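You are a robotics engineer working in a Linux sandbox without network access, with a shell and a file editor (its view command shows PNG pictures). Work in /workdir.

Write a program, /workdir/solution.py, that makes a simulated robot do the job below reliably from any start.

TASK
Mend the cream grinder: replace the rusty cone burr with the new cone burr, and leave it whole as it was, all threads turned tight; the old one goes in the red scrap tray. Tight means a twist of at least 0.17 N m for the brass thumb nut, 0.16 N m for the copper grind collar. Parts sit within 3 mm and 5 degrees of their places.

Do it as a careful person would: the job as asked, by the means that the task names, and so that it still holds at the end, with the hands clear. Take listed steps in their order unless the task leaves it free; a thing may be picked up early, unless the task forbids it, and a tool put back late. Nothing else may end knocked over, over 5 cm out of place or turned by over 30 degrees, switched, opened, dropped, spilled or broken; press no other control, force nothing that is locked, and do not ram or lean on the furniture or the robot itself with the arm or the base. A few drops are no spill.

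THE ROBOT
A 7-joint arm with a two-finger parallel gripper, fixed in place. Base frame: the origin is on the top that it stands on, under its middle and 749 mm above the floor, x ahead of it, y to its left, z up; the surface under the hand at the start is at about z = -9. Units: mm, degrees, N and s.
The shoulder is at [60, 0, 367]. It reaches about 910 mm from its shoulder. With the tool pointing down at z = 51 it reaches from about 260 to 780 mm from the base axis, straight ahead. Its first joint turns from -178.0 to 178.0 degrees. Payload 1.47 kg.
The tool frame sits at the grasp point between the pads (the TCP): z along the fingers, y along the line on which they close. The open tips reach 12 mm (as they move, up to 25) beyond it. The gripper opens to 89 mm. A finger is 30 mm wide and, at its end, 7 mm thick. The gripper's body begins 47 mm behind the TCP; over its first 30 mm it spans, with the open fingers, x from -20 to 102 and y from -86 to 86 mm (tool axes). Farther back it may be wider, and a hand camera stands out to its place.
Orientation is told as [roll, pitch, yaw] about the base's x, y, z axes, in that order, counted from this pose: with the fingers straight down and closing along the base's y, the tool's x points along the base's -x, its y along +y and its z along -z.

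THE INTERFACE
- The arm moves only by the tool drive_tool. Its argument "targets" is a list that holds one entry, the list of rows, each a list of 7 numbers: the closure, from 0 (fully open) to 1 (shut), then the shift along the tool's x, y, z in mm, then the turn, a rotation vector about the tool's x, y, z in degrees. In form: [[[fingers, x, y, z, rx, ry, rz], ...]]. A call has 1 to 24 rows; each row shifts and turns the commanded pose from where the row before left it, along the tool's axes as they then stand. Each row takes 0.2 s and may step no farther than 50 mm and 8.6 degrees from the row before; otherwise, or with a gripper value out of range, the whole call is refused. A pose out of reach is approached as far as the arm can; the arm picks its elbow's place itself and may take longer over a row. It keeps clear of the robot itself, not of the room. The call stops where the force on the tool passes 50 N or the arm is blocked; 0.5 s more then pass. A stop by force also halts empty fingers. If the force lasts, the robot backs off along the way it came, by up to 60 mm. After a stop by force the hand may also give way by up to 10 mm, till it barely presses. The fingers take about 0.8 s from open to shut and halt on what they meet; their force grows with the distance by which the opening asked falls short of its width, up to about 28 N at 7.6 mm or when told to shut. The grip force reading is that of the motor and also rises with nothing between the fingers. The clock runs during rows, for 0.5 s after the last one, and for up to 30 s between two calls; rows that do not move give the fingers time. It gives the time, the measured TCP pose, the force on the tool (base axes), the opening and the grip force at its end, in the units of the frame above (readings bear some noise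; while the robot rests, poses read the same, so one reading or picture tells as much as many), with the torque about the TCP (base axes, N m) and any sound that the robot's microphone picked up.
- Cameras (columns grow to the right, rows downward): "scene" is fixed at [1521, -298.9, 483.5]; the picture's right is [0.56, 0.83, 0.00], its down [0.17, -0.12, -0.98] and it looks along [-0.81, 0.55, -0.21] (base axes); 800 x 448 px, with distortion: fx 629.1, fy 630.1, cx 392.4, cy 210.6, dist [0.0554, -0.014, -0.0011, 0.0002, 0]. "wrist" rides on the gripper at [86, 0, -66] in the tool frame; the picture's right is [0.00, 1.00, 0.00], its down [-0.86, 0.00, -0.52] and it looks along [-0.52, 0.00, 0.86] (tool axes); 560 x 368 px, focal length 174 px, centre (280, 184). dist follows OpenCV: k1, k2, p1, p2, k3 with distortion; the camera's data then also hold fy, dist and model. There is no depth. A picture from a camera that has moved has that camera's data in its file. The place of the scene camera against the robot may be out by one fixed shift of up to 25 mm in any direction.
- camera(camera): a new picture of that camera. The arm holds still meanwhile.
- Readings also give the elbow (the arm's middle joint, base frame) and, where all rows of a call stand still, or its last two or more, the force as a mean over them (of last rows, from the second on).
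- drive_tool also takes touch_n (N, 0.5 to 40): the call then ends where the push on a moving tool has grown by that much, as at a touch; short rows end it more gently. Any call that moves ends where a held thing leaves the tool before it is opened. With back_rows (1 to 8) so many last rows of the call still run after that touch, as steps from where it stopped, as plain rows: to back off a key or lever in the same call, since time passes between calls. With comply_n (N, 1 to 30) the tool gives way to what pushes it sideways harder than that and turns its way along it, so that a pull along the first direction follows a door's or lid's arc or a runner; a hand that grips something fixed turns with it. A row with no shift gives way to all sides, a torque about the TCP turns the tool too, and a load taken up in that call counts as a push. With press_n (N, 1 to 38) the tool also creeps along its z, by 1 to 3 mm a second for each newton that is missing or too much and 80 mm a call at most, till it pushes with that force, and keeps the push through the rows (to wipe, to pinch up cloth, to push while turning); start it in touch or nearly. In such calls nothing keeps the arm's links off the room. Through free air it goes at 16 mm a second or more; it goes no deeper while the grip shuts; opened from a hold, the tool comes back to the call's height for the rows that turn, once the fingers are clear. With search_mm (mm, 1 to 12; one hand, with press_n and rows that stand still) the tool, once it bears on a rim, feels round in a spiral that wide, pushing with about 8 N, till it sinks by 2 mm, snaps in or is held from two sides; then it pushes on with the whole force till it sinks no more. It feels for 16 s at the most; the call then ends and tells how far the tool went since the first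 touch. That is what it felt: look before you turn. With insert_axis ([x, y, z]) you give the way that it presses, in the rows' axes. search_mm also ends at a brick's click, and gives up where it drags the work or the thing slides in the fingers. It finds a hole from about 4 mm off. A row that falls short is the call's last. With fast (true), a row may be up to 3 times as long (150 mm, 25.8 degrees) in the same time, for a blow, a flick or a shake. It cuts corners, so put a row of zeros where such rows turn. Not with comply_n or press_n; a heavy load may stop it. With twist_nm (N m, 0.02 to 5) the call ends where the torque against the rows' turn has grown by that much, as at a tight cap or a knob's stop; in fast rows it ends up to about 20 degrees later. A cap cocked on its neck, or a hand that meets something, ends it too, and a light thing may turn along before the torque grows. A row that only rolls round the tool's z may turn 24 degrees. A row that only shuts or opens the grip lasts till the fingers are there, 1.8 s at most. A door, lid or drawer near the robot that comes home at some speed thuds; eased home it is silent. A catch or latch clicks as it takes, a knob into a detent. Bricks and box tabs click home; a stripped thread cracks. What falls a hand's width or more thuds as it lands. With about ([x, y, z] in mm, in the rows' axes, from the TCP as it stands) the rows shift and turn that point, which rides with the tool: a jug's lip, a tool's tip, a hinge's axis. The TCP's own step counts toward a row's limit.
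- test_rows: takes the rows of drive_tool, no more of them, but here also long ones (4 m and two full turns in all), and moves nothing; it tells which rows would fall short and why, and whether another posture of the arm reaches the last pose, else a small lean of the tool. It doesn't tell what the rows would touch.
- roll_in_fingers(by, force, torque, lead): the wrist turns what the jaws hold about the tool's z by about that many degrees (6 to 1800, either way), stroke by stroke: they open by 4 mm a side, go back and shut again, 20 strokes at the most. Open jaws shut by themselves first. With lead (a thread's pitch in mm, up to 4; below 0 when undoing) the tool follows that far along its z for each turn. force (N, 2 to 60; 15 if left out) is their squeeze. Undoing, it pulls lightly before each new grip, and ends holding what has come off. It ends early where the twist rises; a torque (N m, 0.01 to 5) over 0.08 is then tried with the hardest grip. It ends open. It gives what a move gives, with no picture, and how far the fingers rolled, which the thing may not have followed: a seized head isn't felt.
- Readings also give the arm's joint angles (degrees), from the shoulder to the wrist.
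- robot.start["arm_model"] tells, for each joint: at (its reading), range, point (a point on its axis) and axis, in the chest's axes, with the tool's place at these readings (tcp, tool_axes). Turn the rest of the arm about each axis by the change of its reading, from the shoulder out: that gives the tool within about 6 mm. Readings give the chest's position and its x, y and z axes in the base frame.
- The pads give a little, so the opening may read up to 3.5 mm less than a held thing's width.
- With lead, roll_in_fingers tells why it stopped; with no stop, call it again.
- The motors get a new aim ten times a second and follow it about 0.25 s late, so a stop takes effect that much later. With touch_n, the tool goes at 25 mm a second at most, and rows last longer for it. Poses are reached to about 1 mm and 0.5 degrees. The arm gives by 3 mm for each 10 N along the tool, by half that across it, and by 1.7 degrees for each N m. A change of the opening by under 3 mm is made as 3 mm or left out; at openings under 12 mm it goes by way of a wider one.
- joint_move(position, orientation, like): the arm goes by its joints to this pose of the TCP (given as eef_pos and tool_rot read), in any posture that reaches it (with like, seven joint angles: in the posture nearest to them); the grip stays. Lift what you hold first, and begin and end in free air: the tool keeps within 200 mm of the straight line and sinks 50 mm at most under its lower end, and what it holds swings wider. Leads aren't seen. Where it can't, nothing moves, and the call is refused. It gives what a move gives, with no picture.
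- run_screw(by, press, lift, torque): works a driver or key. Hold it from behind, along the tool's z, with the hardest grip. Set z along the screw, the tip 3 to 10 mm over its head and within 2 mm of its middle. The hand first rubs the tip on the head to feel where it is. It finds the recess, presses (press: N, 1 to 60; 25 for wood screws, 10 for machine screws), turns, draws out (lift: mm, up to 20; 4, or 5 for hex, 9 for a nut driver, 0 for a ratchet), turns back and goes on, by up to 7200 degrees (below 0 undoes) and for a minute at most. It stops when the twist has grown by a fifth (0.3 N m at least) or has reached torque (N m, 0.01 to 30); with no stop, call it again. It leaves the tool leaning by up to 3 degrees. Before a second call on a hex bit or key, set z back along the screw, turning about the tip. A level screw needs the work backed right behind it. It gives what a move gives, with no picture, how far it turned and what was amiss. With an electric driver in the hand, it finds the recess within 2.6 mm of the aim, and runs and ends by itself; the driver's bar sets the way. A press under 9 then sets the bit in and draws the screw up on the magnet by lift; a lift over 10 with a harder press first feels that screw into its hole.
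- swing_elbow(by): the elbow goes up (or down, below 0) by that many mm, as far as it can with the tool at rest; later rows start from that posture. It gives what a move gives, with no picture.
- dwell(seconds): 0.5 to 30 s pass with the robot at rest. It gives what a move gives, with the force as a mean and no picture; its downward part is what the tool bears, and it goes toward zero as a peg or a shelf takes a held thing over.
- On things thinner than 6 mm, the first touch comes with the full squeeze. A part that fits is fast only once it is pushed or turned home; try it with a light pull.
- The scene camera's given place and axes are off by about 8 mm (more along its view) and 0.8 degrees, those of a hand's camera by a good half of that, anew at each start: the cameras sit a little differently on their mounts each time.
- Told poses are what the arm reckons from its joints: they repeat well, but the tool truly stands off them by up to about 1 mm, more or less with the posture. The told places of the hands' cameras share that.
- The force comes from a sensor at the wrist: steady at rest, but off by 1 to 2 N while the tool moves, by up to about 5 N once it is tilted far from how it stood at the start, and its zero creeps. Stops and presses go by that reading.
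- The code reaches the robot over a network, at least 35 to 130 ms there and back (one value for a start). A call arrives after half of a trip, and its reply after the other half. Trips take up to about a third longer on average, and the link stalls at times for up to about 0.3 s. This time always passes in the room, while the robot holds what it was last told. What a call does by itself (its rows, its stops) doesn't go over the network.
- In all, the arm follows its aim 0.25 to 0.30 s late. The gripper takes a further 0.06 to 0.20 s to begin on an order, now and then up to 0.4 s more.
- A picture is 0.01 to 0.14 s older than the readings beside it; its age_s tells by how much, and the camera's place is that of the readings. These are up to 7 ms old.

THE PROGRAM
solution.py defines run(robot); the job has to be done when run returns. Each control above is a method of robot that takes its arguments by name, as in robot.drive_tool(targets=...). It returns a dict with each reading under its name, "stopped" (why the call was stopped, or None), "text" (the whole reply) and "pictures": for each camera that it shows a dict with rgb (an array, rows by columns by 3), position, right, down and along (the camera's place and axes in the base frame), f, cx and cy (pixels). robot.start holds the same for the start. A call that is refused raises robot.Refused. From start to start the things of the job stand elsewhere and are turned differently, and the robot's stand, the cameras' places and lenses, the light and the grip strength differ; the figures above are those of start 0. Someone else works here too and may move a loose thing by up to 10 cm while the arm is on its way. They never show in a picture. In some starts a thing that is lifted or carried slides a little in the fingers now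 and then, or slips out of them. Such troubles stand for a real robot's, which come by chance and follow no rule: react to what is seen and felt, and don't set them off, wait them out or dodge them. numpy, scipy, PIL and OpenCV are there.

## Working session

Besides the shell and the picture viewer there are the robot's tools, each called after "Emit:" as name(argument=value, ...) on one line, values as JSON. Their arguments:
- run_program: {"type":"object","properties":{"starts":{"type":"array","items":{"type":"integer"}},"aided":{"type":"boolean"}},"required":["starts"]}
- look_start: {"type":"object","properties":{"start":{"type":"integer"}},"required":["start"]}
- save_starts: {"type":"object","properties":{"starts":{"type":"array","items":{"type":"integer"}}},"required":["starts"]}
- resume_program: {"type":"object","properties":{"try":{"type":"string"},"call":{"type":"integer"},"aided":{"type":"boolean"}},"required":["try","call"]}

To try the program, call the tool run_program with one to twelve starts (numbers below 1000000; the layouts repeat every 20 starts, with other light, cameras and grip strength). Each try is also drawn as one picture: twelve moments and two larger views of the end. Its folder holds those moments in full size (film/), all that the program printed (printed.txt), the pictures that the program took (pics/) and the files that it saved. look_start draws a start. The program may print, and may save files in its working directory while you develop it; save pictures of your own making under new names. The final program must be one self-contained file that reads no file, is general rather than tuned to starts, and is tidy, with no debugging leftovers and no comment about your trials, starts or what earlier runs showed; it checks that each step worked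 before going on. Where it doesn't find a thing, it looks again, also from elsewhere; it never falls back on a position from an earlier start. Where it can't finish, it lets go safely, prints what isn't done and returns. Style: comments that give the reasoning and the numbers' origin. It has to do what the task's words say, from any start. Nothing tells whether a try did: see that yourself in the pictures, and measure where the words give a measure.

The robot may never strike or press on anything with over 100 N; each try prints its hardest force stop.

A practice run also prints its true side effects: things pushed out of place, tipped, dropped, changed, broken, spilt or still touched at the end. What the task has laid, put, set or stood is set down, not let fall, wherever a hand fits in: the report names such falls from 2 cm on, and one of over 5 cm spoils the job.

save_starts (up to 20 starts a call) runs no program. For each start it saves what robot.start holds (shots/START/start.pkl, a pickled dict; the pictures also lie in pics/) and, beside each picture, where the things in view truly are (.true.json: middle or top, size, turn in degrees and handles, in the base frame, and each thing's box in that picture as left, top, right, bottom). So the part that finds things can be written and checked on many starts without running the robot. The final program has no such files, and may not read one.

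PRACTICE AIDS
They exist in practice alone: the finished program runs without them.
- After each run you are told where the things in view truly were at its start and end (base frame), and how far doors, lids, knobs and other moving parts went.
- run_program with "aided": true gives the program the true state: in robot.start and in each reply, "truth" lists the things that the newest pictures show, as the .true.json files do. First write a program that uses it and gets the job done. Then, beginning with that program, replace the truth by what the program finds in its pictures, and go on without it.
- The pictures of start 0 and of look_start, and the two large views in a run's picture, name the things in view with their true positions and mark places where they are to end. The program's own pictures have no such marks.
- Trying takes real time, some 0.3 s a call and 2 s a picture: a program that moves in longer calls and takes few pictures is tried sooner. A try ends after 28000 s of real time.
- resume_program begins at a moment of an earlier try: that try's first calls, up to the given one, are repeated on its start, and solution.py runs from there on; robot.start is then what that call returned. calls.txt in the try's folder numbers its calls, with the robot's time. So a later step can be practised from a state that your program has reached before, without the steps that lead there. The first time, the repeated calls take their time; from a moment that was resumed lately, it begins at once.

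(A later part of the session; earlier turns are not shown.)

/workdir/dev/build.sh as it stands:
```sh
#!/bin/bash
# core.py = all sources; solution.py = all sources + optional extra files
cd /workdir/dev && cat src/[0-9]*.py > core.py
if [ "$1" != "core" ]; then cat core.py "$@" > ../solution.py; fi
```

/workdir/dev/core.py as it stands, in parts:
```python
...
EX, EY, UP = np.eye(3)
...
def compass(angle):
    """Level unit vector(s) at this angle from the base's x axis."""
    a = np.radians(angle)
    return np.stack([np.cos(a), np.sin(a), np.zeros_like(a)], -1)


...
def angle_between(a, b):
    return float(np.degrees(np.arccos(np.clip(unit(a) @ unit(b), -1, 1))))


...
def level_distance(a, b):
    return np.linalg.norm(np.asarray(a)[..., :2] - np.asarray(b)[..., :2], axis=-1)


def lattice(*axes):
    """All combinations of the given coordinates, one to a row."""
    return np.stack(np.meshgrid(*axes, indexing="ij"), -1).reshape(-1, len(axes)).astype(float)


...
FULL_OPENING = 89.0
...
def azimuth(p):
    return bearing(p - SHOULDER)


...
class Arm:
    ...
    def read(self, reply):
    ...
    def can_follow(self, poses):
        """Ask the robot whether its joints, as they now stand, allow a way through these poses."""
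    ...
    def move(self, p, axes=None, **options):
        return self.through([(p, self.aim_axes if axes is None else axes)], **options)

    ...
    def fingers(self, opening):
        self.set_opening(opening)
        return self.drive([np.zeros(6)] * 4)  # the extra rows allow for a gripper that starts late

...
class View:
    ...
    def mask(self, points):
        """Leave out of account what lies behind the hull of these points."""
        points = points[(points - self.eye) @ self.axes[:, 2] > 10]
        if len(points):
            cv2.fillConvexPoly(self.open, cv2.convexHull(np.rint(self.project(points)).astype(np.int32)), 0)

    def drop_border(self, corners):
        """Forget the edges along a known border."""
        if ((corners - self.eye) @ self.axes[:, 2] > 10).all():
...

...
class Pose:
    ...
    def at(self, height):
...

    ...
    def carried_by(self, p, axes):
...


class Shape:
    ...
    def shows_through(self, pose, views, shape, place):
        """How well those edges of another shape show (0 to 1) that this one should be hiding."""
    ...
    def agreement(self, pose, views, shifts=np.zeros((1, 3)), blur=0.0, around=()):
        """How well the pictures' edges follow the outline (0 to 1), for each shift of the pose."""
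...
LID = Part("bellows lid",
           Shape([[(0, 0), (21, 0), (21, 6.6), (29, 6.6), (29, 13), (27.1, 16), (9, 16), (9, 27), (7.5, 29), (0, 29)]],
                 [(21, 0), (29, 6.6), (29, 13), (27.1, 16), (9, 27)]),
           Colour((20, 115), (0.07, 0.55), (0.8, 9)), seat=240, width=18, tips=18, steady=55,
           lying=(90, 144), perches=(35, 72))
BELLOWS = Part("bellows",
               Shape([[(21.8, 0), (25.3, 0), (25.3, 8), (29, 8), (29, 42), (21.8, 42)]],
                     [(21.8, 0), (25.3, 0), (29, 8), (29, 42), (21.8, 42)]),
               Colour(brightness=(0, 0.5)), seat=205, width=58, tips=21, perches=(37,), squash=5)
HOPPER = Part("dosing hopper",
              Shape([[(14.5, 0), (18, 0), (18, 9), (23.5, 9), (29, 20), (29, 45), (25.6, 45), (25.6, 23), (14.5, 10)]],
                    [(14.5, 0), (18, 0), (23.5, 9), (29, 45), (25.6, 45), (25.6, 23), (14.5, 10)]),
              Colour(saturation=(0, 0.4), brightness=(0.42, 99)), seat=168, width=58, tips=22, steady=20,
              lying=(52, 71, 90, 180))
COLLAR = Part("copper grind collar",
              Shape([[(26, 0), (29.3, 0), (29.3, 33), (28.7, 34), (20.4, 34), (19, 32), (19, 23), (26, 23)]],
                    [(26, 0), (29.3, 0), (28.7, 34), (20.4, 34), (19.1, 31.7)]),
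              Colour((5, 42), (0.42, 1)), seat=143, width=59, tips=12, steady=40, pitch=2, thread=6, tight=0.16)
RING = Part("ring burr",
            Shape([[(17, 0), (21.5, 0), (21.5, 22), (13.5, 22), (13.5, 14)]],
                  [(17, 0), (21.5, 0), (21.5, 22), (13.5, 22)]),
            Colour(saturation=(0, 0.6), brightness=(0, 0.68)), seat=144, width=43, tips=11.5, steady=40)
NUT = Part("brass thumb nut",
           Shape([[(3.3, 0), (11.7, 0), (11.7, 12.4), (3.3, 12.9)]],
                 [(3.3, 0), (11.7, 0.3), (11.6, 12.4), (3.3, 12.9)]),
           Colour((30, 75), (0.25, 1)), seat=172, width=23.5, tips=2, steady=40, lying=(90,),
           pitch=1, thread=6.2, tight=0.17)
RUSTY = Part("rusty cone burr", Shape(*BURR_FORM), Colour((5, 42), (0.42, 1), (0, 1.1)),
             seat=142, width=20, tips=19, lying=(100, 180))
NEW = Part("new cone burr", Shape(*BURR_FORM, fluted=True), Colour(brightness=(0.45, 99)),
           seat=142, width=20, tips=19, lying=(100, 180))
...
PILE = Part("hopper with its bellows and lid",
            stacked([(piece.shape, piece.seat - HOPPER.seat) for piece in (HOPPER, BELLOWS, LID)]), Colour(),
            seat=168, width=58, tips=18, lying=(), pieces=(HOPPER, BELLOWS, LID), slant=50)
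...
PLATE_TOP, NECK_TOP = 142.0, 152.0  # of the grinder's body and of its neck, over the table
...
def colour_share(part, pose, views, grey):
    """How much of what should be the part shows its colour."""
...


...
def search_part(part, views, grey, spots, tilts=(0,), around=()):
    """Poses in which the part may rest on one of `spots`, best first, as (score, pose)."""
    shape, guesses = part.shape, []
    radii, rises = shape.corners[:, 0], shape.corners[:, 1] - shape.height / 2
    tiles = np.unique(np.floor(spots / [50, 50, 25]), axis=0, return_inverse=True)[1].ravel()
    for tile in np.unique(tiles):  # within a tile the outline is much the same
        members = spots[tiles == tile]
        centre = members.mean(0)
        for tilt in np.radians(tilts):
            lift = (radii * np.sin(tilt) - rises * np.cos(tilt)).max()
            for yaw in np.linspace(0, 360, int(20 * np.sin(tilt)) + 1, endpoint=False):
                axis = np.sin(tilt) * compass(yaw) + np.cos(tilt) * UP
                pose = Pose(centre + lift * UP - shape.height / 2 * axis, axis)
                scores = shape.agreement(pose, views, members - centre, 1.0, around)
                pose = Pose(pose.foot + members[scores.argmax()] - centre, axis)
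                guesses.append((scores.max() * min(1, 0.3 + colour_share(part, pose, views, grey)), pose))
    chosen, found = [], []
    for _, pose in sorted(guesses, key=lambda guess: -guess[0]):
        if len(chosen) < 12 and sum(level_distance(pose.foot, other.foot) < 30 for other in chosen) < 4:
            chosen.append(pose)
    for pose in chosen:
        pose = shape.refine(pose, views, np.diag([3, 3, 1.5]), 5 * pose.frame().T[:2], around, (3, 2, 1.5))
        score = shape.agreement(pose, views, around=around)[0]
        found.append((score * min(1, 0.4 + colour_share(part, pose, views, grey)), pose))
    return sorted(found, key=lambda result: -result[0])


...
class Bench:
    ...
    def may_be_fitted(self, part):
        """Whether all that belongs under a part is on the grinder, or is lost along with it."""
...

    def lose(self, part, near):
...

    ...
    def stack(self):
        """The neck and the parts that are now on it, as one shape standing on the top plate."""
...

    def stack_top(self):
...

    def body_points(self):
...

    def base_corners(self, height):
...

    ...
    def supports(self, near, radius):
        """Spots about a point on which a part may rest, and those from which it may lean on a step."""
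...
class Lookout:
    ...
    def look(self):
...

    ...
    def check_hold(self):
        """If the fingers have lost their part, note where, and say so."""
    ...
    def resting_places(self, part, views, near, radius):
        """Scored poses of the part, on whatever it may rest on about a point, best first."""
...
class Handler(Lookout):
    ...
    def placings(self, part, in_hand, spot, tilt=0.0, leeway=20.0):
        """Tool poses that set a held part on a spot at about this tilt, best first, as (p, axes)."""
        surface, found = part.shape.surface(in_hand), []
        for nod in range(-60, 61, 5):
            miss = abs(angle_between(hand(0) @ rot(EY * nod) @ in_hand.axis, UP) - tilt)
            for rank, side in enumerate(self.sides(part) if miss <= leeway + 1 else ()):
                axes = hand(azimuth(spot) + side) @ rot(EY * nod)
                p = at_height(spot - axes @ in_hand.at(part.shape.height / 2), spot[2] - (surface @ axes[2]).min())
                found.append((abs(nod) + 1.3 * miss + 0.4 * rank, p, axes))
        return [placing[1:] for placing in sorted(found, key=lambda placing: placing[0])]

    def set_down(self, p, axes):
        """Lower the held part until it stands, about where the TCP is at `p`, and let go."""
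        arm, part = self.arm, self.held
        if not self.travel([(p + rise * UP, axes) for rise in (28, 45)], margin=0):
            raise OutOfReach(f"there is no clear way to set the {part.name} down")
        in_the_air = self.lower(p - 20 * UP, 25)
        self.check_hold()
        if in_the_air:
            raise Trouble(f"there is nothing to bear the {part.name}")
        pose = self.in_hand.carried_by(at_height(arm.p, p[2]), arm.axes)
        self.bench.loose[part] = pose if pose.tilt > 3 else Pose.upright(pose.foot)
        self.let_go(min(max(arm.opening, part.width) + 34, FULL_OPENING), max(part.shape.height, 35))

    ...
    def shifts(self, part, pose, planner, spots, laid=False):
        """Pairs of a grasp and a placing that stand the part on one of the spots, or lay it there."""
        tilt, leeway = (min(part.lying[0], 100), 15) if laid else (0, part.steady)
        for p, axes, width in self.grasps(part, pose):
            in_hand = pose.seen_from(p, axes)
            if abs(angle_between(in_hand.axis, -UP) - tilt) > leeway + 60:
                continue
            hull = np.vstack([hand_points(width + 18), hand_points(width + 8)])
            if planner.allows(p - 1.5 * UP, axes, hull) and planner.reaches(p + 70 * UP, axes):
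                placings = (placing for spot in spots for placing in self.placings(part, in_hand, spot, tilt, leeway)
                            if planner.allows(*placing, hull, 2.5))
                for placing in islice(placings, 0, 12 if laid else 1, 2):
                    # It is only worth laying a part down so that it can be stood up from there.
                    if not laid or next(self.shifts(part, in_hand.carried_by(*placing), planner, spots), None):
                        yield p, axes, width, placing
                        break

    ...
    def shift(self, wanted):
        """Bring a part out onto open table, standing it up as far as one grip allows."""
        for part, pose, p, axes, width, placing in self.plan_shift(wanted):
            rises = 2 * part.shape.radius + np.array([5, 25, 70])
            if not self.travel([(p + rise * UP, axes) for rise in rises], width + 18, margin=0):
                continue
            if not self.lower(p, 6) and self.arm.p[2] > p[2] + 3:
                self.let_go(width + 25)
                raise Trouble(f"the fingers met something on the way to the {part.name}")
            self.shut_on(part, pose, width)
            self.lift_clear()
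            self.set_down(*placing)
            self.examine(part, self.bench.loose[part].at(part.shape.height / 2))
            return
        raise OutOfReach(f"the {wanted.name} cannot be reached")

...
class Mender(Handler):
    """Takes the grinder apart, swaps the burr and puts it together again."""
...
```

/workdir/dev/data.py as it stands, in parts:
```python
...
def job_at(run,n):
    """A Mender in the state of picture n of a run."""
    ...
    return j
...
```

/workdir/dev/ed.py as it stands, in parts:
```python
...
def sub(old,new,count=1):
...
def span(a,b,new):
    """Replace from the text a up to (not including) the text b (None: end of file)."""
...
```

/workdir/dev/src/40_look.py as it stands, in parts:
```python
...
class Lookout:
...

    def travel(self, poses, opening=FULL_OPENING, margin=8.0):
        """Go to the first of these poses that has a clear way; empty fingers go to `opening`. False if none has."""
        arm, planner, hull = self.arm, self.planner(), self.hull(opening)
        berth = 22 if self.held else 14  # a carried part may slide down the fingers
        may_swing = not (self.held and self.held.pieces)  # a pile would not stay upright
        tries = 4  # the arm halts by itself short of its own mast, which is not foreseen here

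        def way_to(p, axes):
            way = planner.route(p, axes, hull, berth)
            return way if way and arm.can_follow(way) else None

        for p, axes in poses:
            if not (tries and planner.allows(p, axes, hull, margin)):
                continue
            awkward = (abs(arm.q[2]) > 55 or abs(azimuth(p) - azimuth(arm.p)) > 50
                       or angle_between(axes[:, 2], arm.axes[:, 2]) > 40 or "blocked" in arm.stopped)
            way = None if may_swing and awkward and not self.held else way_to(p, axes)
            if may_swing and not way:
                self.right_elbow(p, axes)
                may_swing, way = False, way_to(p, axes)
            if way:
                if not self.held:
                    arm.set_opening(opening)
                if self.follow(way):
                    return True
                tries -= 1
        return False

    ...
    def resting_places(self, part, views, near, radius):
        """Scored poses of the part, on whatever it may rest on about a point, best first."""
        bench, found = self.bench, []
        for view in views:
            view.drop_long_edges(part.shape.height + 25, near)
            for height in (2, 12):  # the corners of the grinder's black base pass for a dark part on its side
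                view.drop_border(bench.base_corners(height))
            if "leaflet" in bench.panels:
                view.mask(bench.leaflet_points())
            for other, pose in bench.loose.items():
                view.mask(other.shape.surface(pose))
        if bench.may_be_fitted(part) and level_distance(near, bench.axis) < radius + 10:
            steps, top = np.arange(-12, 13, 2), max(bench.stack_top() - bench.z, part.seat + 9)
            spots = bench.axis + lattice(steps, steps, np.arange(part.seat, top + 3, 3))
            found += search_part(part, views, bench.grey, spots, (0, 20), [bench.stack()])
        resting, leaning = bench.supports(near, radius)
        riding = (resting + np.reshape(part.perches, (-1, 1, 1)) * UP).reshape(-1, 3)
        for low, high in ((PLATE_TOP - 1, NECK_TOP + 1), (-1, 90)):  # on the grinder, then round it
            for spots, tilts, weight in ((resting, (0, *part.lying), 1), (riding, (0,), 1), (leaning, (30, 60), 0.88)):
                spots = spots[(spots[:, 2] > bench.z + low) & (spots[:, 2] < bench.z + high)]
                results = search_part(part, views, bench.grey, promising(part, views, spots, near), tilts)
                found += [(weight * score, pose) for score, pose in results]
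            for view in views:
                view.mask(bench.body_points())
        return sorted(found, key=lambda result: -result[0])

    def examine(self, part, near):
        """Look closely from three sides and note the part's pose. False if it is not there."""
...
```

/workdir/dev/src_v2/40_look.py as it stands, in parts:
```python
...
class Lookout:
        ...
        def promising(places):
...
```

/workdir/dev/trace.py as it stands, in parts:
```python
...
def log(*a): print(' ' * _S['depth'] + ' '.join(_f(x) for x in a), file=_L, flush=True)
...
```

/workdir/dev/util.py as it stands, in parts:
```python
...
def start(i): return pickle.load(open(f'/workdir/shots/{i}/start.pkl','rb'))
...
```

```bash
cd /workdir/dev; python3 - <<'E'
from ed import *
# C
sub('''        score = shape.agreement(pose, views, around=around)[0]
        found.append((score * min(1, 0.4 + colour_share(part, pose, views, grey)), pose))
''','''        score = shape.agreement(pose, views, around=around)[0] * min(1, 0.4 + colour_share(part, pose, views, grey))
        # The grinder has circles of its own that fit the outline, but a part that is there would cover some.
        found.append((score - 0.8 * sum(shape.shows_through(pose, views, *other) for other in around), pose))
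''')
sub('''            for height in (2, 12):  # the corners of the grinder's black base pass for a dark part on its side
                view.drop_border(bench.base_corners(height))
''','')
span('''        if bench.may_be_fitted(part) and level_distance(near''','''        return sorted(found, key=lambda result: -result[0])

    def examine''','''
        def search(spots, tilts, weight, around):
            results = search_part(part, views, bench.grey, spots, tilts, around)
            found.extend((weight * score, pose) for score, pose in results)

        # The fewer ways there are to rest somewhere, the fewer chance matches, and the more a match counts.
        if bench.may_be_fitted(part) and level_distance(near, bench.axis) < radius + 10:
            steps, top = np.arange(-12, 13, 2), max(bench.stack_top() - bench.z, part.seat + 9)
            search(bench.axis + lattice(steps, steps, np.arange(part.seat, top + 3, 3)), (0, 20), 1.2, [bench.stack()])
        resting, leaning = bench.supports(near, radius)
        riding = (resting + np.reshape(part.perches, (-1, 1, 1)) * UP).reshape(-1, 3)
        for low, high, around in ((PLATE_TOP - 1, NECK_TOP + 1, [bench.stack()]), (-1, 90, [])):  # on it, then round it
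            for spots, tilts, weight in ((resting, (0, *part.lying), 1), (riding, (0,), 1), (leaning, (30, 60), 0.88)):
                spots = spots[(spots[:, 2] > bench.z + low) & (spots[:, 2] < bench.z + high)]
                search(promising(part, views, spots, near), tilts, weight, around)
            for view in views:
                view.mask(bench.body_points())
                for height in (2, 12):  # the corners of the grinder's black base pass for a dark part on its side
                    view.drop_border(bench.base_corners(height))
''')
# B
sub('''    def travel(self, poses, opening=FULL_OPENING, margin=8.0):
        """Go to the first of these poses that has a clear way; empty fingers go to `opening`. False if none has."""
''','''    def travel(self, poses, opening=FULL_OPENING, margin=8.0, onward=()):
        """Go to the first of these poses that has a clear way; empty fingers go to `opening`. False if none has.

        The arm has to arrive in a posture from which it can go on through the poses `onward`.
        """
''')
sub('''way if way and arm.can_follow(way) else None''','''way if way and arm.can_follow([*way, *onward]) else None''')
sub('''for rise in (28, 45)], margin=0):''','''for rise in (28, 45)], margin=0, onward=[(p - 4 * UP, axes)]):''')
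sub('''for rise in rises], width + 18, margin=0):''','''for rise in rises], width + 18, margin=0, onward=[(p, axes)]):''')
E
cat ed.py; grep -n -A34 'def resting_places' src/40_look.py
```

```text
import glob
def sub(old,new,count=1):
    hits=[f for f in sorted(glob.glob('/workdir/dev/src/*.py')) if old in open(f).read()]
    assert len(hits)==1 and open(hits[0]).read().count(old)==count,(hits,old[:70])
    s=open(hits[0]).read(); open(hits[0],'w').write(s.replace(old,new))
def span(a,b,new):
    """Replace from the text a up to (not including) the text b (None: end of file)."""
    hits=[f for f in sorted(glob.glob('/workdir/dev/src/*.py')) if a in open(f).read()]
    assert len(hits)==1 and open(hits[0]).read().count(a)==1,(hits,a)
    s=open(hits[0]).read(); i=s.index(a); j=s.index(b,i+1) if b else len(s)
    open(hits[0],'w').write(s[:i]+new+s[j:])
228:    def resting_places(self, part, views, near, radius):
229-        """Scored poses of the part, on whatever it may rest on about a point, best first."""
230-        bench, found = self.bench, []
231-        for view in views:
232-            view.drop_long_edges(part.shape.height + 25, near)
233-            if "leaflet" in bench.panels:
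234-                view.mask(bench.leaflet_points())
235-            for other, pose in bench.loose.items():
236-                view.mask(other.shape.surface(pose))
237-
238-        def search(spots, tilts, weight, around):
239-            results = search_part(part, views, bench.grey, spots, tilts, around)
240-            found.extend((weight * score, pose) for score, pose in results)
241-
242-        # The fewer ways there are to rest somewhere, the fewer chance matches, and the more a match counts.
243-        if bench.may_be_fitted(part) and level_distance(near, bench.axis) < radius + 10:
244-            steps, top = np.arange(-12, 13, 2), max(bench.stack_top() - bench.z, part.seat + 9)
245-            search(bench.axis + lattice(steps, steps, np.arange(part.seat, top + 3, 3)), (0, 20), 1.2, [bench.stack()])
246-        resting, leaning = bench.supports(near, radius)
247-        riding = (resting + np.reshape(part.perches, (-1, 1, 1)) * UP).reshape(-1, 3)
248-        for low, high, around in ((PLATE_TOP - 1, NECK_TOP + 1, [bench.stack()]), (-1, 90, [])):  # on it, then round it
249-            for spots, tilts, weight in ((resting, (0, *part.lying), 1), (riding, (0,), 1), (leaning, (30, 60), 0.88)):
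250-                spots = spots[(spots[:, 2] > bench.z + low) & (spots[:, 2] < bench.z + high)]
251-                search(promising(part, views, spots, near), tilts, weight, around)
252-            for view in views:
253-                view.mask(bench.body_points())
254-                for height in (2, 12):  # the corners of the grinder's black base pass for a dark part on its side
255-                    view.drop_border(bench.base_corners(height))
256-        return sorted(found, key=lambda result: -result[0])
257-
258-    def examine(self, part, near):
259-        """Look closely from three sides and note the part's pose. False if it is not there."""
260-        views = self.look_round(near, 55 + part.shape.radius)
261-        self.bench.lose(part, self.bench.lost.get(part, near))
262-        found = self.resting_places(part, views, near, 24) if len(views) > 1 else []
```

```bash
cd /workdir/dev; python3 - <<'E'
from ed import *
sub('''                found.append((abs(nod) + 1.3 * miss + 0.4 * rank, p, axes))
''','''                # A part that lies across the arm is the easiest to stand up: the hand leans furthest sideways.
                along_arm = abs(axes @ in_hand.axis @ compass(azimuth(spot)))
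                found.append((abs(nod) + 1.3 * miss + 0.4 * rank + 20 * along_arm, p, axes))
''')
sub('''                    # It is only worth laying a part down so that it can be stood up from there.
                    if not laid or next(self.shifts(part, in_hand.carried_by(*placing), planner, spots), None):
''','''                    # It is only worth laying a part down in a new way, from which it can be stood up.
                    then = in_hand.carried_by(*placing)
                    anew = level_distance(then.foot, pose.foot) > 60 or angle_between(then.axis, pose.axis) > 20
                    if not laid or anew and next(self.shifts(part, then, planner, spots), None):
''')
E
./build.sh core; cat src_v6/[0-9]*.py > core_old.py; cat > t_reg.py <<'E'
import os; os.environ['OMP_NUM_THREADS']='1'; os.environ['OPENBLAS_NUM_THREADS']='1'
from core import *; from data import *; import sys,time
cv2.setNumThreads(1)
N={'new':NEW,'rusty':RUSTY,'nut':NUT,'ring':RING,'collar':COLLAR,'pile':PILE,'hopper':HOPPER,'bellows':BELLOWS,'lid':LID}
for d in sorted(glob.glob('../runs/04[1-8]_start*')+glob.glob('../runs/053_start*'))[int(sys.argv[1])::2]:
    if not os.path.exists(d+'/log.txt'): continue
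    L=open(d+'/log.txt').read().split('\n')
    for i,l in enumerate(L):
        m=re.search(r'>examine (\w+) \[(.*?)\]',l)
        if not m: continue
        part=N[m.group(1)]; near=np.array(m.group(2).split(),float); ns=[]; old=None
        for k in L[i+1:i+25]:
            if ' pic ' in k and 'examine' in k: ns.append(int(re.search(r'pic (\d+)',k).group(1)))
            if '=resting' in k: old=k; break
            if '>examine' in k: break
        if not old or len(ns)<2: continue
        Ps=[pn(d[8:],n) for n in ns]
        if level_distance(near,Ps[0]['bench']['axis'])>70: continue
        j=job_at(d[8:],ns[0]); j.bench.lose(part,near); t=time.time()
        r=j.resting_places(part,[V(P) for P in Ps],near,24); T=Ps[-1]['truth'].get((part.pieces or [part])[0].name)
        o=re.search(r'\(\((\S+), P\(\[(.*?)\] t(\S+)@',old)
        h=(part.pieces or [part])[0].shape.height/2
        print(d[8:],m.group(1),'old',o and o.group(1),o and o.group(3),'new',r and f'{r[0][0]:.2f} t{r[0][1].tilt:.0f} err {np.linalg.norm(r[0][1].at(h)-T["centre"]):.0f} true t{T["tilt"]}',f'{time.time()-t:.0f}s',flush=True)
E
(timeout 570 python3 t_reg.py 0 > /tmp/a.txt 2>&1 & timeout 570 python3 t_reg.py 1 > /tmp/b.txt 2>&1; wait); cat /tmp/a.txt /tmp/b.txt
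```

```text
047_start14 pile old 0.34 0.1 new 0.35 t0 err 1 true t0 15s
047_start5 pile old 0.42 2.0 new 0.47 t2 err 7 true t0 15s
047_start5 pile old 0.42 3.2 new 0.47 t3 err 7 true t0 15s
047_start5 lid old 0.15 7.7 new 0.16 t8 err 310 true t0 10s
047_start5 bellows old 0.67 0.4 new 0.83 t0 err 1 true t0 10s
053_start78 rusty old 0.30 3.3 new 0.47 t3 err 1 true t0 6s
053_start78 rusty old 0.31 3.0 new 0.48 t3 err 1 true t0 7s
053_start78 rusty old 0.32 3.3 new 0.48 t3 err 1 true t0 6s
053_start78 rusty old 0.34 3.4 new 0.51 t3 err 1 true t0 7s
041_start9 hopper old 0.13 89.0 new 0.17 t89 err 314 true t70 16s
041_start9 hopper old 0.14 89.8 new 0.17 t89 err 309 true t70 16s
041_start9 hopper old 0.19 93.0 new -0.33 t29 err 378 true t70 11s
042_start13 bellows old 0.22 29.4 new -0.10 t34 err 305 true t90 9s
043_start53 bellows old 0.14 86.4 new 0.10 t98 err 426 true t145 13s
043_start58 nut old 0.39 2.0 new 0.59 t2 err 2 true t0 6s
043_start68 nut old 0.46 4.4 new 0.60 t2 err 1 true t0 6s
047_start4 bellows old 0.18 90.8 new 0.16 t91 err 264 true t90 9s
048_start5 pile old 0.23 29.0 new 0.15 t1 err 1 true t0 15s
```

```bash
cd /workdir/dev; cat x_drop2.py; (timeout 500 python3 t_far.py 0 0 6 0 1 8 10 11 12 14 19 > /tmp/a.txt 2>&1 &  timeout 500 python3 t_far.py 100 1 10 0 1 10 11 12 14 19 > /tmp/b.txt 2>&1; wait); cat /tmp/a.txt /tmp/b.txt
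```

```text
_follow = Lookout.follow; _D = {}
def _drop_follow(self, way):
    if 'rng' not in _D:
        _D['rng'] = r = np.random.default_rng(int(abs(sum(self.robot.start['eef_pos']))*10) + SEED); _D['n'] = {p: int(r.integers(0, k)) for p, k in DROPS.items()}
    if self.held in _D['n'] and np.linalg.norm(way[-1][0] - self.arm.p) > 150:
        _D['n'][self.held] -= 1
        if _D['n'][self.held] == -1:
            arm, r = self.arm, _D['rng']; k = int(r.integers(1, len(way)))
            part = way[:k] + [(way[k-1][0] + r.uniform() * (way[k][0] - way[k-1][0]), way[k][1])]
            if r.uniform() < 0.3:
                arm.through(part, pace=20); arm.thud = True; print("THUD", arm.p); self.check_hold()
            arm.through(part, pace=20); arm.set_opening(arm.opening + 7); arm.move(arm.aim + 30 * unit(at_height(way[-1][0] - arm.aim + 1e-3, 0)), pace=20); arm.fingers(0); self.look()
            print('DROP', self.held.name, arm.p, arm.opening, [(k.name, _S['truth'][k.name]['centre'], _S['truth'][k.name]['tilt']) for k in self.held.pieces or [self.held]])
            arm.stopped = 'left the tool'; self.check_hold()
    return _follow(self, way)
Lookout.follow = _drop_follow
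0 633 100 153 | a16/105 a15/100 a12/95 a19/95 a16/100 a10/100 3s
1 737 100 -68 | a15/100 a15/100 a15/100 a15/100 a15/100 a15/100 2s
8 763 31 -28 | a17/0 a22/0 a20/0 a20/0 a19/0 a22/0 2s
10 700 100 -110 | a50/10 a49/10 a48/10 a1/100 a50/10 a51/10 1s
11 724 100 43 | a11/100 a9/100 a11/100 a9/100 a9/100 a10/100 1s
12 621 100 -169 | a12/100 a13/100 a12/100 a14/100 a11/100 a13/100 1s
14 417 100 -38 | a24/100 a3/95 a0/100 a24/100 a1/100 a24/100 1s
19 720 100 85 | a35/100 NONE0 a46/95 NONE0 a24/100 NONE0 2s
0 633 100 153 | a5/95 a0/100 a5/100 a5/100 a5/100 a5/100 a5/100 a5/100 a50/10 a50/10 1s
1 737 100 -68 | a5/100 E15/100 a50/10 a20/100 a10/100 a30/100 a50/10 a5/100 a50/10 a25/100 1s
10 700 100 -110 | a5/100 a10/100 a5/100 a25/100 a5/100 NONE0(d759 y-77) a30/100 a15/100 a50/10 a30/100 2s
11 724 100 43 | a10/100 a20/100 a35/95 a10/100 a25/100 a50/10 E0/100 a20/100 a5/95 a25/100 1s
12 621 100 -169 | a5/100 a5/100 a5/100 a50/10 a55/5 a5/100 a5/100 a50/10 a20/100 a50/10 1s
14 417 100 -38 | a50/10 a50/10 a15/100 a50/10 a10/100 a0/100 a5/100 a5/100 NONE0(d438 y-112) a50/10 1s
19 720 100 85 | a5/100 a5/100 a5/100 a0/100 a5/100 a50/10 a20/90 a35/95 a25/85 NONE0(d751 y20) 15s
```

```bash
cd /workdir/dev; cat > x_drop3.py <<'E'

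_offer = Mender.offer; _D = {}
def _drop_offer(self, part):
    home = _offer(self, part); arm = self.arm
    if 'rng' not in _D:
        _D['rng'] = r = np.random.default_rng(int(abs(sum(self.robot.start['eef_pos'])) * 10)); _D['n'] = [NEW, (NUT, RING, COLLAR)[r.integers(3)]]
    if part in _D['n']:
        _D['n'].remove(part); r = _D['rng']
        arm.move(arm.aim + r.uniform() ** 2 * 25 * compass(r.uniform(0, 360)) - r.uniform(0, 15) * UP, pace=10); arm.fingers(arm.opening + 7); arm.move(arm.aim + 25 * UP); arm.fingers(0); self.look()
        t = _S['truth'][part.name]; print('DROP', part.name, np.rint(t['centre'] - self.bench.axis), t['tilt'])
        arm.stopped = 'left the tool'; self.check_hold()
    return home
Mender.offer = _drop_offer
E
./build.sh trace.py x_drop3.py
```

```text
(no output)
```

Emit:
run_program(starts=[81,79,99,90,91,92,94,80,88,83], aided=true)

```text
start 81: the program ran to its end; ended at 1657 s after 767 calls; force stops 0; side effects: none; picture: runs/054_start81/film.png
truly, at the start (base frame, mm): cream grinder middle [428.0, 367.0, 89.0], turned 14.0 degrees; new cone burr middle [686.0, 389.0, 10.0], turned -103.0 degrees; dosing hopper middle [423.0, 386.0, 188.0], turned 14.0 degrees; bellows middle [423.0, 386.0, 224.0], turned 14.0 degrees; bellows lid middle [423.0, 386.0, 252.0], turned 14.0 degrees; copper grind collar middle [423.0, 386.0, 158.0], turned 14.0 degrees; red scrap tray top [189.0, 397.0, 2.0], turned 32.0 degrees
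truly, at the end (base frame, mm): cream grinder middle [428.0, 367.0, 89.0], turned 14.0 degrees; dosing hopper middle [423.0, 387.0, 188.0], turned 14.0 degrees; bellows middle [423.0, 386.0, 224.0], turned 14.0 degrees; bellows lid middle [423.0, 386.0, 252.0], turned 15.0 degrees; copper grind collar middle [423.0, 386.0, 158.0], turned 61.0 degrees; rusty cone burr middle [191.0, 398.0, 17.0], turned 41.0 degrees; red scrap tray top [189.0, 397.0, 2.0], turned 32.0 degrees; spare part card middle [604.0, 425.0, 10.0], turned -22.0 degrees
DROP new cone burr [ 207. -242.   13.] 100
Trying again: the new cone burr slipped out of the fingers.
DROP brass thumb nut [ 214. -150.   12.] 90
Trying again: the brass thumb nut slipped out of the fingers.
Trying again: the brass thumb nut slipped out of the fingers.
The grinder is mended.

start 79: the program ran to its end; ended at 977 s after 515 calls; force stops 0; side effects: none; picture: runs/054_start79/film.png
truly, at the start (base frame, mm): cream grinder middle [412.0, 292.0, 86.0], turned 43.0 degrees; new cone burr middle [550.0, 528.0, 8.0], turned -141.0 degrees; dosing hopper middle [399.0, 306.0, 186.0], turned 43.0 degrees; bellows middle [399.0, 306.0, 222.0], turned 43.0 degrees; bellows lid middle [399.0, 306.0, 250.0], turned 43.0 degrees; copper grind collar middle [399.0, 306.0, 155.0], turned 43.0 degrees; red scrap tray top [199.0, 463.0, -1.0], turned 17.0 degrees
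truly, at the end (base frame, mm): cream grinder middle [420.0, 305.0, 86.0], turned 91.0 degrees; dosing hopper middle [401.0, 305.0, 186.0], turned 44.0 degrees; bellows middle [401.0, 305.0, 222.0], turned 44.0 degrees; bellows lid middle [401.0, 305.0, 250.0], turned 44.0 degrees; copper grind collar middle [401.0, 305.0, 155.0], turned 62.0 degrees; rusty cone burr middle [199.0, 464.0, 14.0], turned 75.0 degrees; red scrap tray top [199.0, 463.0, -1.0], turned 17.0 degrees
DROP new cone burr [ -0.   0. 157.] 0
Trying again: the new cone burr slipped out of the fingers.
DROP copper grind collar [ -0.   0. 166.] 0
Trying again: the copper grind collar slipped out of the fingers.
The grinder is mended.

start 99: the program ran to its end; ended at 1043 s after 517 calls; force stops 0; side effects: none; picture: runs/054_start99/film.png
truly, at the start (base frame, mm): cream grinder middle [412.0, 292.0, 82.0], turned 43.0 degrees; new cone burr middle [550.0, 528.0, 3.0], turned -141.0 degrees; dosing hopper middle [399.0, 306.0, 182.0], turned 43.0 degrees; bellows middle [399.0, 306.0, 217.0], turned 43.0 degrees; bellows lid middle [399.0, 306.0, 246.0], turned 43.0 degrees; copper grind collar middle [399.0, 306.0, 151.0], turned 43.0 degrees; red scrap tray top [198.0, 463.0, -5.0], turned 17.0 degrees
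truly, at the end (base frame, mm): cream grinder middle [412.0, 293.0, 82.0], turned 43.0 degrees; dosing hopper middle [400.0, 306.0, 182.0], turned 43.0 degrees; bellows middle [400.0, 306.0, 217.0], turned 43.0 degrees; bellows lid middle [400.0, 306.0, 246.0], turned 43.0 degrees; copper grind collar middle [399.0, 306.0, 151.0], turned 89.0 degrees; rusty cone burr middle [199.0, 466.0, 10.0], turned 75.0 degrees; red scrap tray top [198.0, 463.0, -5.0], turned 17.0 degrees
DROP new cone burr [  0.   0. 158.] 0
Trying again: the new cone burr slipped out of the fingers.
DROP brass thumb nut [-125.   43.    8.] 0
Trying again: the brass thumb nut slipped out of the fingers.
The grinder is mended.

start 90: the program ran to its end; ended at 1247 s after 580 calls; force stops 0; side effects: none; picture: runs/054_start90/film.png
truly, at the start (base frame, mm): cream grinder middle [465.0, 227.0, 89.0], turned -38.0 degrees; new cone burr middle [741.0, 162.0, 10.0], turned 13.0 degrees; dosing hopper middle [477.0, 242.0, 189.0], turned -38.0 degrees; bellows middle [477.0, 242.0, 224.0], turned -38.0 degrees; bellows lid middle [477.0, 242.0, 253.0], turned -38.0 degrees; copper grind collar middle [477.0, 242.0, 158.0], turned -38.0 degrees; red scrap tray top [278.0, 260.0, 2.0], turned -23.0 degrees
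truly, at the end (base frame, mm): cream grinder middle [465.0, 227.0, 89.0], turned -38.0 degrees; dosing hopper middle [477.0, 243.0, 189.0], turned -37.0 degrees; bellows middle [477.0, 243.0, 224.0], turned -37.0 degrees; bellows lid middle [477.0, 243.0, 253.0], turned -37.0 degrees; copper grind collar middle [477.0, 242.0, 158.0], turned 6.0 degrees; rusty cone burr middle [277.0, 261.0, 17.0], turned -17.0 degrees; red scrap tray top [278.0, 260.0, 2.0], turned -23.0 degrees; red scrap tray middle [278.0, 260.0, 11.0], turned -23.0 degrees
DROP new cone burr [ 72. 169.  11.] 100
Trying again: the new cone burr slipped out of the fingers.
Trying again: the new cone burr cannot be reached.
DROP ring burr [  0.   0. 154.] 0
Trying again: the ring burr slipped out of the fingers.
The grinder is mended.

start 91: the program ran to its end; ended at 1159 s after 557 calls; force stops 0; side effects: none; picture: runs/054_start91/film.png
truly, at the start (base frame, mm): cream grinder middle [379.0, 299.0, 86.0], turned -3.0 degrees; new cone burr middle [693.0, 353.0, 7.0], turned -13.0 degrees; dosing hopper middle [380.0, 318.0, 186.0], turned -3.0 degrees; bellows middle [380.0, 318.0, 221.0], turned -3.0 degrees; bellows lid middle [380.0, 318.0, 250.0], turned -3.0 degrees; copper grind collar middle [380.0, 318.0, 155.0], turned -3.0 degrees; red scrap tray top [153.0, 356.0, -1.0], turned -35.0 degrees; red scrap tray middle [153.0, 356.0, 7.0], turned -35.0 degrees
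truly, at the end (base frame, mm): cream grinder middle [379.0, 299.0, 86.0], turned -3.0 degrees; new cone burr middle [380.0, 318.0, 152.0], turned -23.0 degrees; ring burr middle [370.0, 195.0, 6.0], turned -11.0 degrees; dosing hopper middle [515.0, 200.0, 17.0], turned -23.0 degrees; bellows middle [515.0, 200.0, 53.0], turned -23.0 degrees; bellows lid middle [515.0, 200.0, 81.0], turned -23.0 degrees; brass thumb nut middle [380.0, 318.0, 173.0], turned 109.0 degrees; copper grind collar middle [267.0, 452.0, 12.0], turned -81.0 degrees; rusty cone burr middle [27.0, 440.0, 10.0], turned 28.0 degrees; red scrap tray top [140.0, 359.0, -1.0], turned -32.0 degrees
DROP new cone burr [-235.   -1.   16.] 100
Trying again: the new cone burr slipped out of the fingers.
Trying again: the ring burr slipped out of the fingers.
Trying again: the fingers missed the ring burr.
Trying again: the fingers missed the ring burr.
Giving up: the fingers missed the ring burr.
Not done: fit the ring burr; fit the copper grind collar; fit the hopper with its bellows and lid; see that the rusty cone burr is still in the tray.

start 92: the program ran to its end; ended at 832 s after 404 calls; force stops 0; side effects: none; picture: runs/054_start92/film.png
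truly, at the start (base frame, mm): cream grinder middle [430.0, 261.0, 88.0], turned -10.0 degrees; new cone burr middle [611.0, 287.0, 9.0], turned -76.0 degrees; dosing hopper middle [433.0, 279.0, 187.0], turned -10.0 degrees; bellows middle [433.0, 279.0, 223.0], turned -10.0 degrees; bellows lid middle [433.0, 279.0, 251.0], turned -10.0 degrees; copper grind collar middle [433.0, 279.0, 157.0], turned -10.0 degrees; red scrap tray top [247.0, 402.0, 1.0], turned -1.0 degrees
truly, at the end (base frame, mm): cream grinder middle [430.0, 261.0, 88.0], turned -10.0 degrees; new cone burr middle [522.0, 410.0, 9.0], turned 108.0 degrees; ring burr middle [267.0, 282.0, 8.0], turned 54.0 degrees; dosing hopper middle [592.0, 228.0, 19.0], turned -24.0 degrees; bellows middle [592.0, 228.0, 55.0], turned -24.0 degrees; bellows lid middle [592.0, 228.0, 83.0], turned -24.0 degrees; brass thumb nut middle [382.0, 444.0, 3.0], turned -50.0 degrees; copper grind collar middle [461.0, 476.0, 14.0], turned -112.0 degrees; rusty cone burr middle [248.0, 402.0, 16.0], turned 18.0 degrees; red scrap tray top [247.0, 402.0, 1.0], turned -1.0 degrees
Trying again: the new cone burr slipped out of the fingers.
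DROP new cone burr [ 89. 130.  12.] 100
Trying again: the new cone burr slipped out of the fingers.
Trying again: the fingers missed the copper grind collar.
Trying again: the fingers missed the copper grind collar.
Giving up: the fingers missed the copper grind collar.
Not done: fit the new cone burr; fit the brass thumb nut; fit the ring burr; fit the copper grind collar; fit the hopper with its bellows and lid; see that the rusty cone burr is still in the tray.

start 94: the program ran to its end; ended at 2729 s after 1118 calls; force stops 0; side effects: none; picture: runs/054_start94/film.png
truly, at the start (base frame, mm): cream grinder middle [481.0, 149.0, 86.0], turned -103.0 degrees; new cone burr middle [400.0, -175.0, 7.0], turned -4.0 degrees; dosing hopper middle [500.0, 144.0, 186.0], turned -103.0 degrees; bellows middle [500.0, 144.0, 221.0], turned -103.0 degrees; bellows lid middle [500.0, 144.0, 250.0], turned -103.0 degrees; copper grind collar middle [500.0, 144.0, 155.0], turned -103.0 degrees; red scrap tray top [709.0, 229.0, -1.0], turned -124.0 degrees; grinder leaflet middle [475.0, -308.0, 128.0], turned -124.0 degrees
truly, at the end (base frame, mm): cream grinder middle [481.0, 149.0, 86.0], turned -103.0 degrees; new cone burr middle [500.0, 145.0, 152.0], turned 86.0 degrees; ring burr middle [-46.0, 113.0, 16.0], turned -151.0 degrees; dosing hopper middle [358.0, 375.0, 18.0], turned -90.0 degrees; bellows middle [358.0, 375.0, 53.0], turned -90.0 degrees; bellows lid middle [358.0, 375.0, 82.0], turned -90.0 degrees; brass thumb nut middle [500.0, 144.0, 174.0], turned -74.0 degrees; copper grind collar middle [544.0, 303.0, 12.0], turned 171.0 degrees; rusty cone burr middle [709.0, 229.0, 14.0], turned -101.0 degrees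; red scrap tray top [709.0, 229.0, -1.0], turned -124.0 degrees
truly, parts that move: brown cake box right side turns from 90 (shut) to 0 (open) degrees: 0 at the start, 0 to 0 on the way, 0 at the end; brown cake box right back ear turns from 90 (shut) to 0 (open) degrees: 0 at the start, 0 to 0 on the way, 0 at the end; brown cake box right front ear turns from 90 (shut) to 0 (open) degrees: -0 at the start, -0 to -0 on the way, -0 at the end; mill crank turns from 0 (shut) to 360 (open) degrees: 0 at the start, 0 to 0 on the way, 0 at the end
Trying again: the brass thumb nut slipped out of the fingers.
DROP new cone burr [-10. 141.  11.] 100
Trying again: the new cone burr slipped out of the fingers.
DROP ring burr [-546.  -31.   20.] 90
Trying again: the ring burr slipped out of the fingers.
Trying again: the ring burr is nowhere to be seen.
Trying again: the ring burr is nowhere to be seen.
Giving up: the ring burr is nowhere to be seen.
Not done: fit the ring burr; fit the copper grind collar; fit the hopper with its bellows and lid; see that the rusty cone burr is still in the tray.

start 80: the program ran to its end; ended at 251 s after 111 calls; force stops 0; side effects: none; picture: runs/054_start80/film.png
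truly, at the start (base frame, mm): cream grinder middle [425.0, 297.0, 81.0], turned 13.0 degrees; new cone burr middle [512.0, 444.0, 3.0], turned -77.0 degrees; dosing hopper middle [421.0, 316.0, 181.0], turned 13.0 degrees; bellows middle [421.0, 316.0, 217.0], turned 13.0 degrees; bellows lid middle [421.0, 316.0, 245.0], turned 13.0 degrees; copper grind collar middle [421.0, 316.0, 151.0], turned 13.0 degrees
truly, at the end (base frame, mm): cream grinder middle [425.0, 297.0, 81.0], turned 13.0 degrees; new cone burr middle [248.0, 516.0, 5.0], turned -85.0 degrees; dosing hopper middle [422.0, 315.0, 181.0], turned 13.0 degrees; bellows middle [423.0, 314.0, 217.0], turned 13.0 degrees; bellows lid middle [423.0, 314.0, 245.0], turned 15.0 degrees; copper grind collar middle [421.0, 316.0, 151.0], turned 13.0 degrees; red scrap tray top [134.0, 395.0, -6.0], turned 29.0 degrees
Trying again: the new cone burr slipped out of the fingers.
Trying again: the arm does not get that far down.
Trying again: there is no room to put the new cone burr.
Giving up: there is no room to put the new cone burr.
Not done: find the new cone burr; take off the hopper with its bellows and lid; take off the copper grind collar; take off the ring burr; take off the brass thumb nut; put the rusty cone burr in the scrap tray; fit the new cone burr; fit the brass thumb nut; fit the ring burr; fit the copper grind collar; fit the hopper with its bellows and lid; see that the rusty cone burr is still in the tray.

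start 88: the program ran to its end; ended at 765 s after 349 calls; force stops 0; side effects: none; picture: runs/054_start88/film.png
truly, at the start (base frame, mm): cream grinder middle [584.0, -44.0, 90.0], turned -45.0 degrees; new cone burr middle [806.0, -161.0, 19.0], turned -106.0 degrees; dosing hopper middle [597.0, -31.0, 189.0], turned -45.0 degrees; bellows middle [597.0, -31.0, 225.0], turned -45.0 degrees; bellows lid middle [597.0, -31.0, 253.0], turned -45.0 degrees; copper grind collar middle [597.0, -31.0, 159.0], turned -45.0 degrees; red scrap tray top [433.0, 145.0, 3.0], turned -35.0 degrees
truly, at the end (base frame, mm): cream grinder middle [584.0, -44.0, 90.0], turned -45.0 degrees; new cone burr middle [582.0, -104.0, 30.0], turned -23.0 degrees; ring burr middle [616.0, 146.0, 10.0], turned 15.0 degrees; dosing hopper middle [642.0, -202.0, 21.0], turned -61.0 degrees; bellows middle [642.0, -202.0, 57.0], turned -61.0 degrees; bellows lid middle [642.0, -202.0, 85.0], turned -61.0 degrees; brass thumb nut middle [487.0, -185.0, 5.0], turned -180.0 degrees; copper grind collar middle [419.0, -46.0, 16.0], turned -149.0 degrees; rusty cone burr middle [433.0, 144.0, 18.0], turned -20.0 degrees; red scrap tray top [433.0, 145.0, 3.0], turned -35.0 degrees; spare part card middle [769.0, -104.0, 11.0], turned -43.0 degrees
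DROP new cone burr [-15. -72.  31.] 180
Trying again: the new cone burr slipped out of the fingers.
Trying again: the new cone burr cannot be reached.
Trying again: the new cone burr cannot be reached.
Giving up: the new cone burr cannot be reached.
Not done: fit the new cone burr; fit the brass thumb nut; fit the ring burr; fit the copper grind collar; fit the hopper with its bellows and lid; see that the rusty cone burr is still in the tray.

start 83: the program ran to its end; ended at 1777 s after 826 calls; force stops 0; side effects: none; picture: runs/054_start83/film.png
truly, at the start (base frame, mm): cream grinder middle [392.0, 446.0, 88.0], turned 22.0 degrees; new cone burr middle [562.0, 369.0, 24.0], turned 63.0 degrees; dosing hopper middle [385.0, 464.0, 188.0], turned 22.0 degrees; bellows middle [385.0, 464.0, 223.0], turned 22.0 degrees; bellows lid middle [385.0, 464.0, 252.0], turned 22.0 degrees; copper grind collar middle [385.0, 464.0, 157.0], turned 22.0 degrees; red scrap tray top [158.0, 438.0, 1.0], turned 13.0 degrees
truly, at the end (base frame, mm): cream grinder middle [392.0, 446.0, 88.0], turned 22.0 degrees; ring burr middle [178.0, 568.0, 8.0], turned 78.0 degrees; dosing hopper middle [340.0, 292.0, 20.0], turned 13.0 degrees; bellows middle [340.0, 292.0, 55.0], turned 13.0 degrees; bellows lid middle [340.0, 292.0, 84.0], turned 13.0 degrees; brass thumb nut middle [201.0, 328.0, 4.0], turned -44.0 degrees; copper grind collar middle [490.0, 304.0, 14.0], turned -98.0 degrees; rusty cone burr middle [160.0, 438.0, 16.0], turned 44.0 degrees; red scrap tray top [158.0, 438.0, 1.0], turned 13.0 degrees; red t-shirt middle [347.0, 670.0, 17.0], its own corners (two of the hem, then the upper outer ends) [[374.0, 626.0, 0.0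], [340.0, 677.0, -1.0], [406.0, 711.0, -2.0], [235.0, 617.0, -1.0]], the middle of its top edge [308.0, 715.0, -1.0], 22% lying open
DROP new cone burr [  3.   5. 211.] 0
Trying again: the new cone burr slipped out of the fingers.
Trying again: the new cone burr is nowhere to be seen.
Trying again: the fingers missed the new cone burr.
Giving up: the new cone burr is nowhere to be seen.
Not done: fit the new cone burr; fit the brass thumb nut; fit the ring burr; fit the copper grind collar; fit the hopper with its bellows and lid; see that the rusty cone burr is still in the tray.
```

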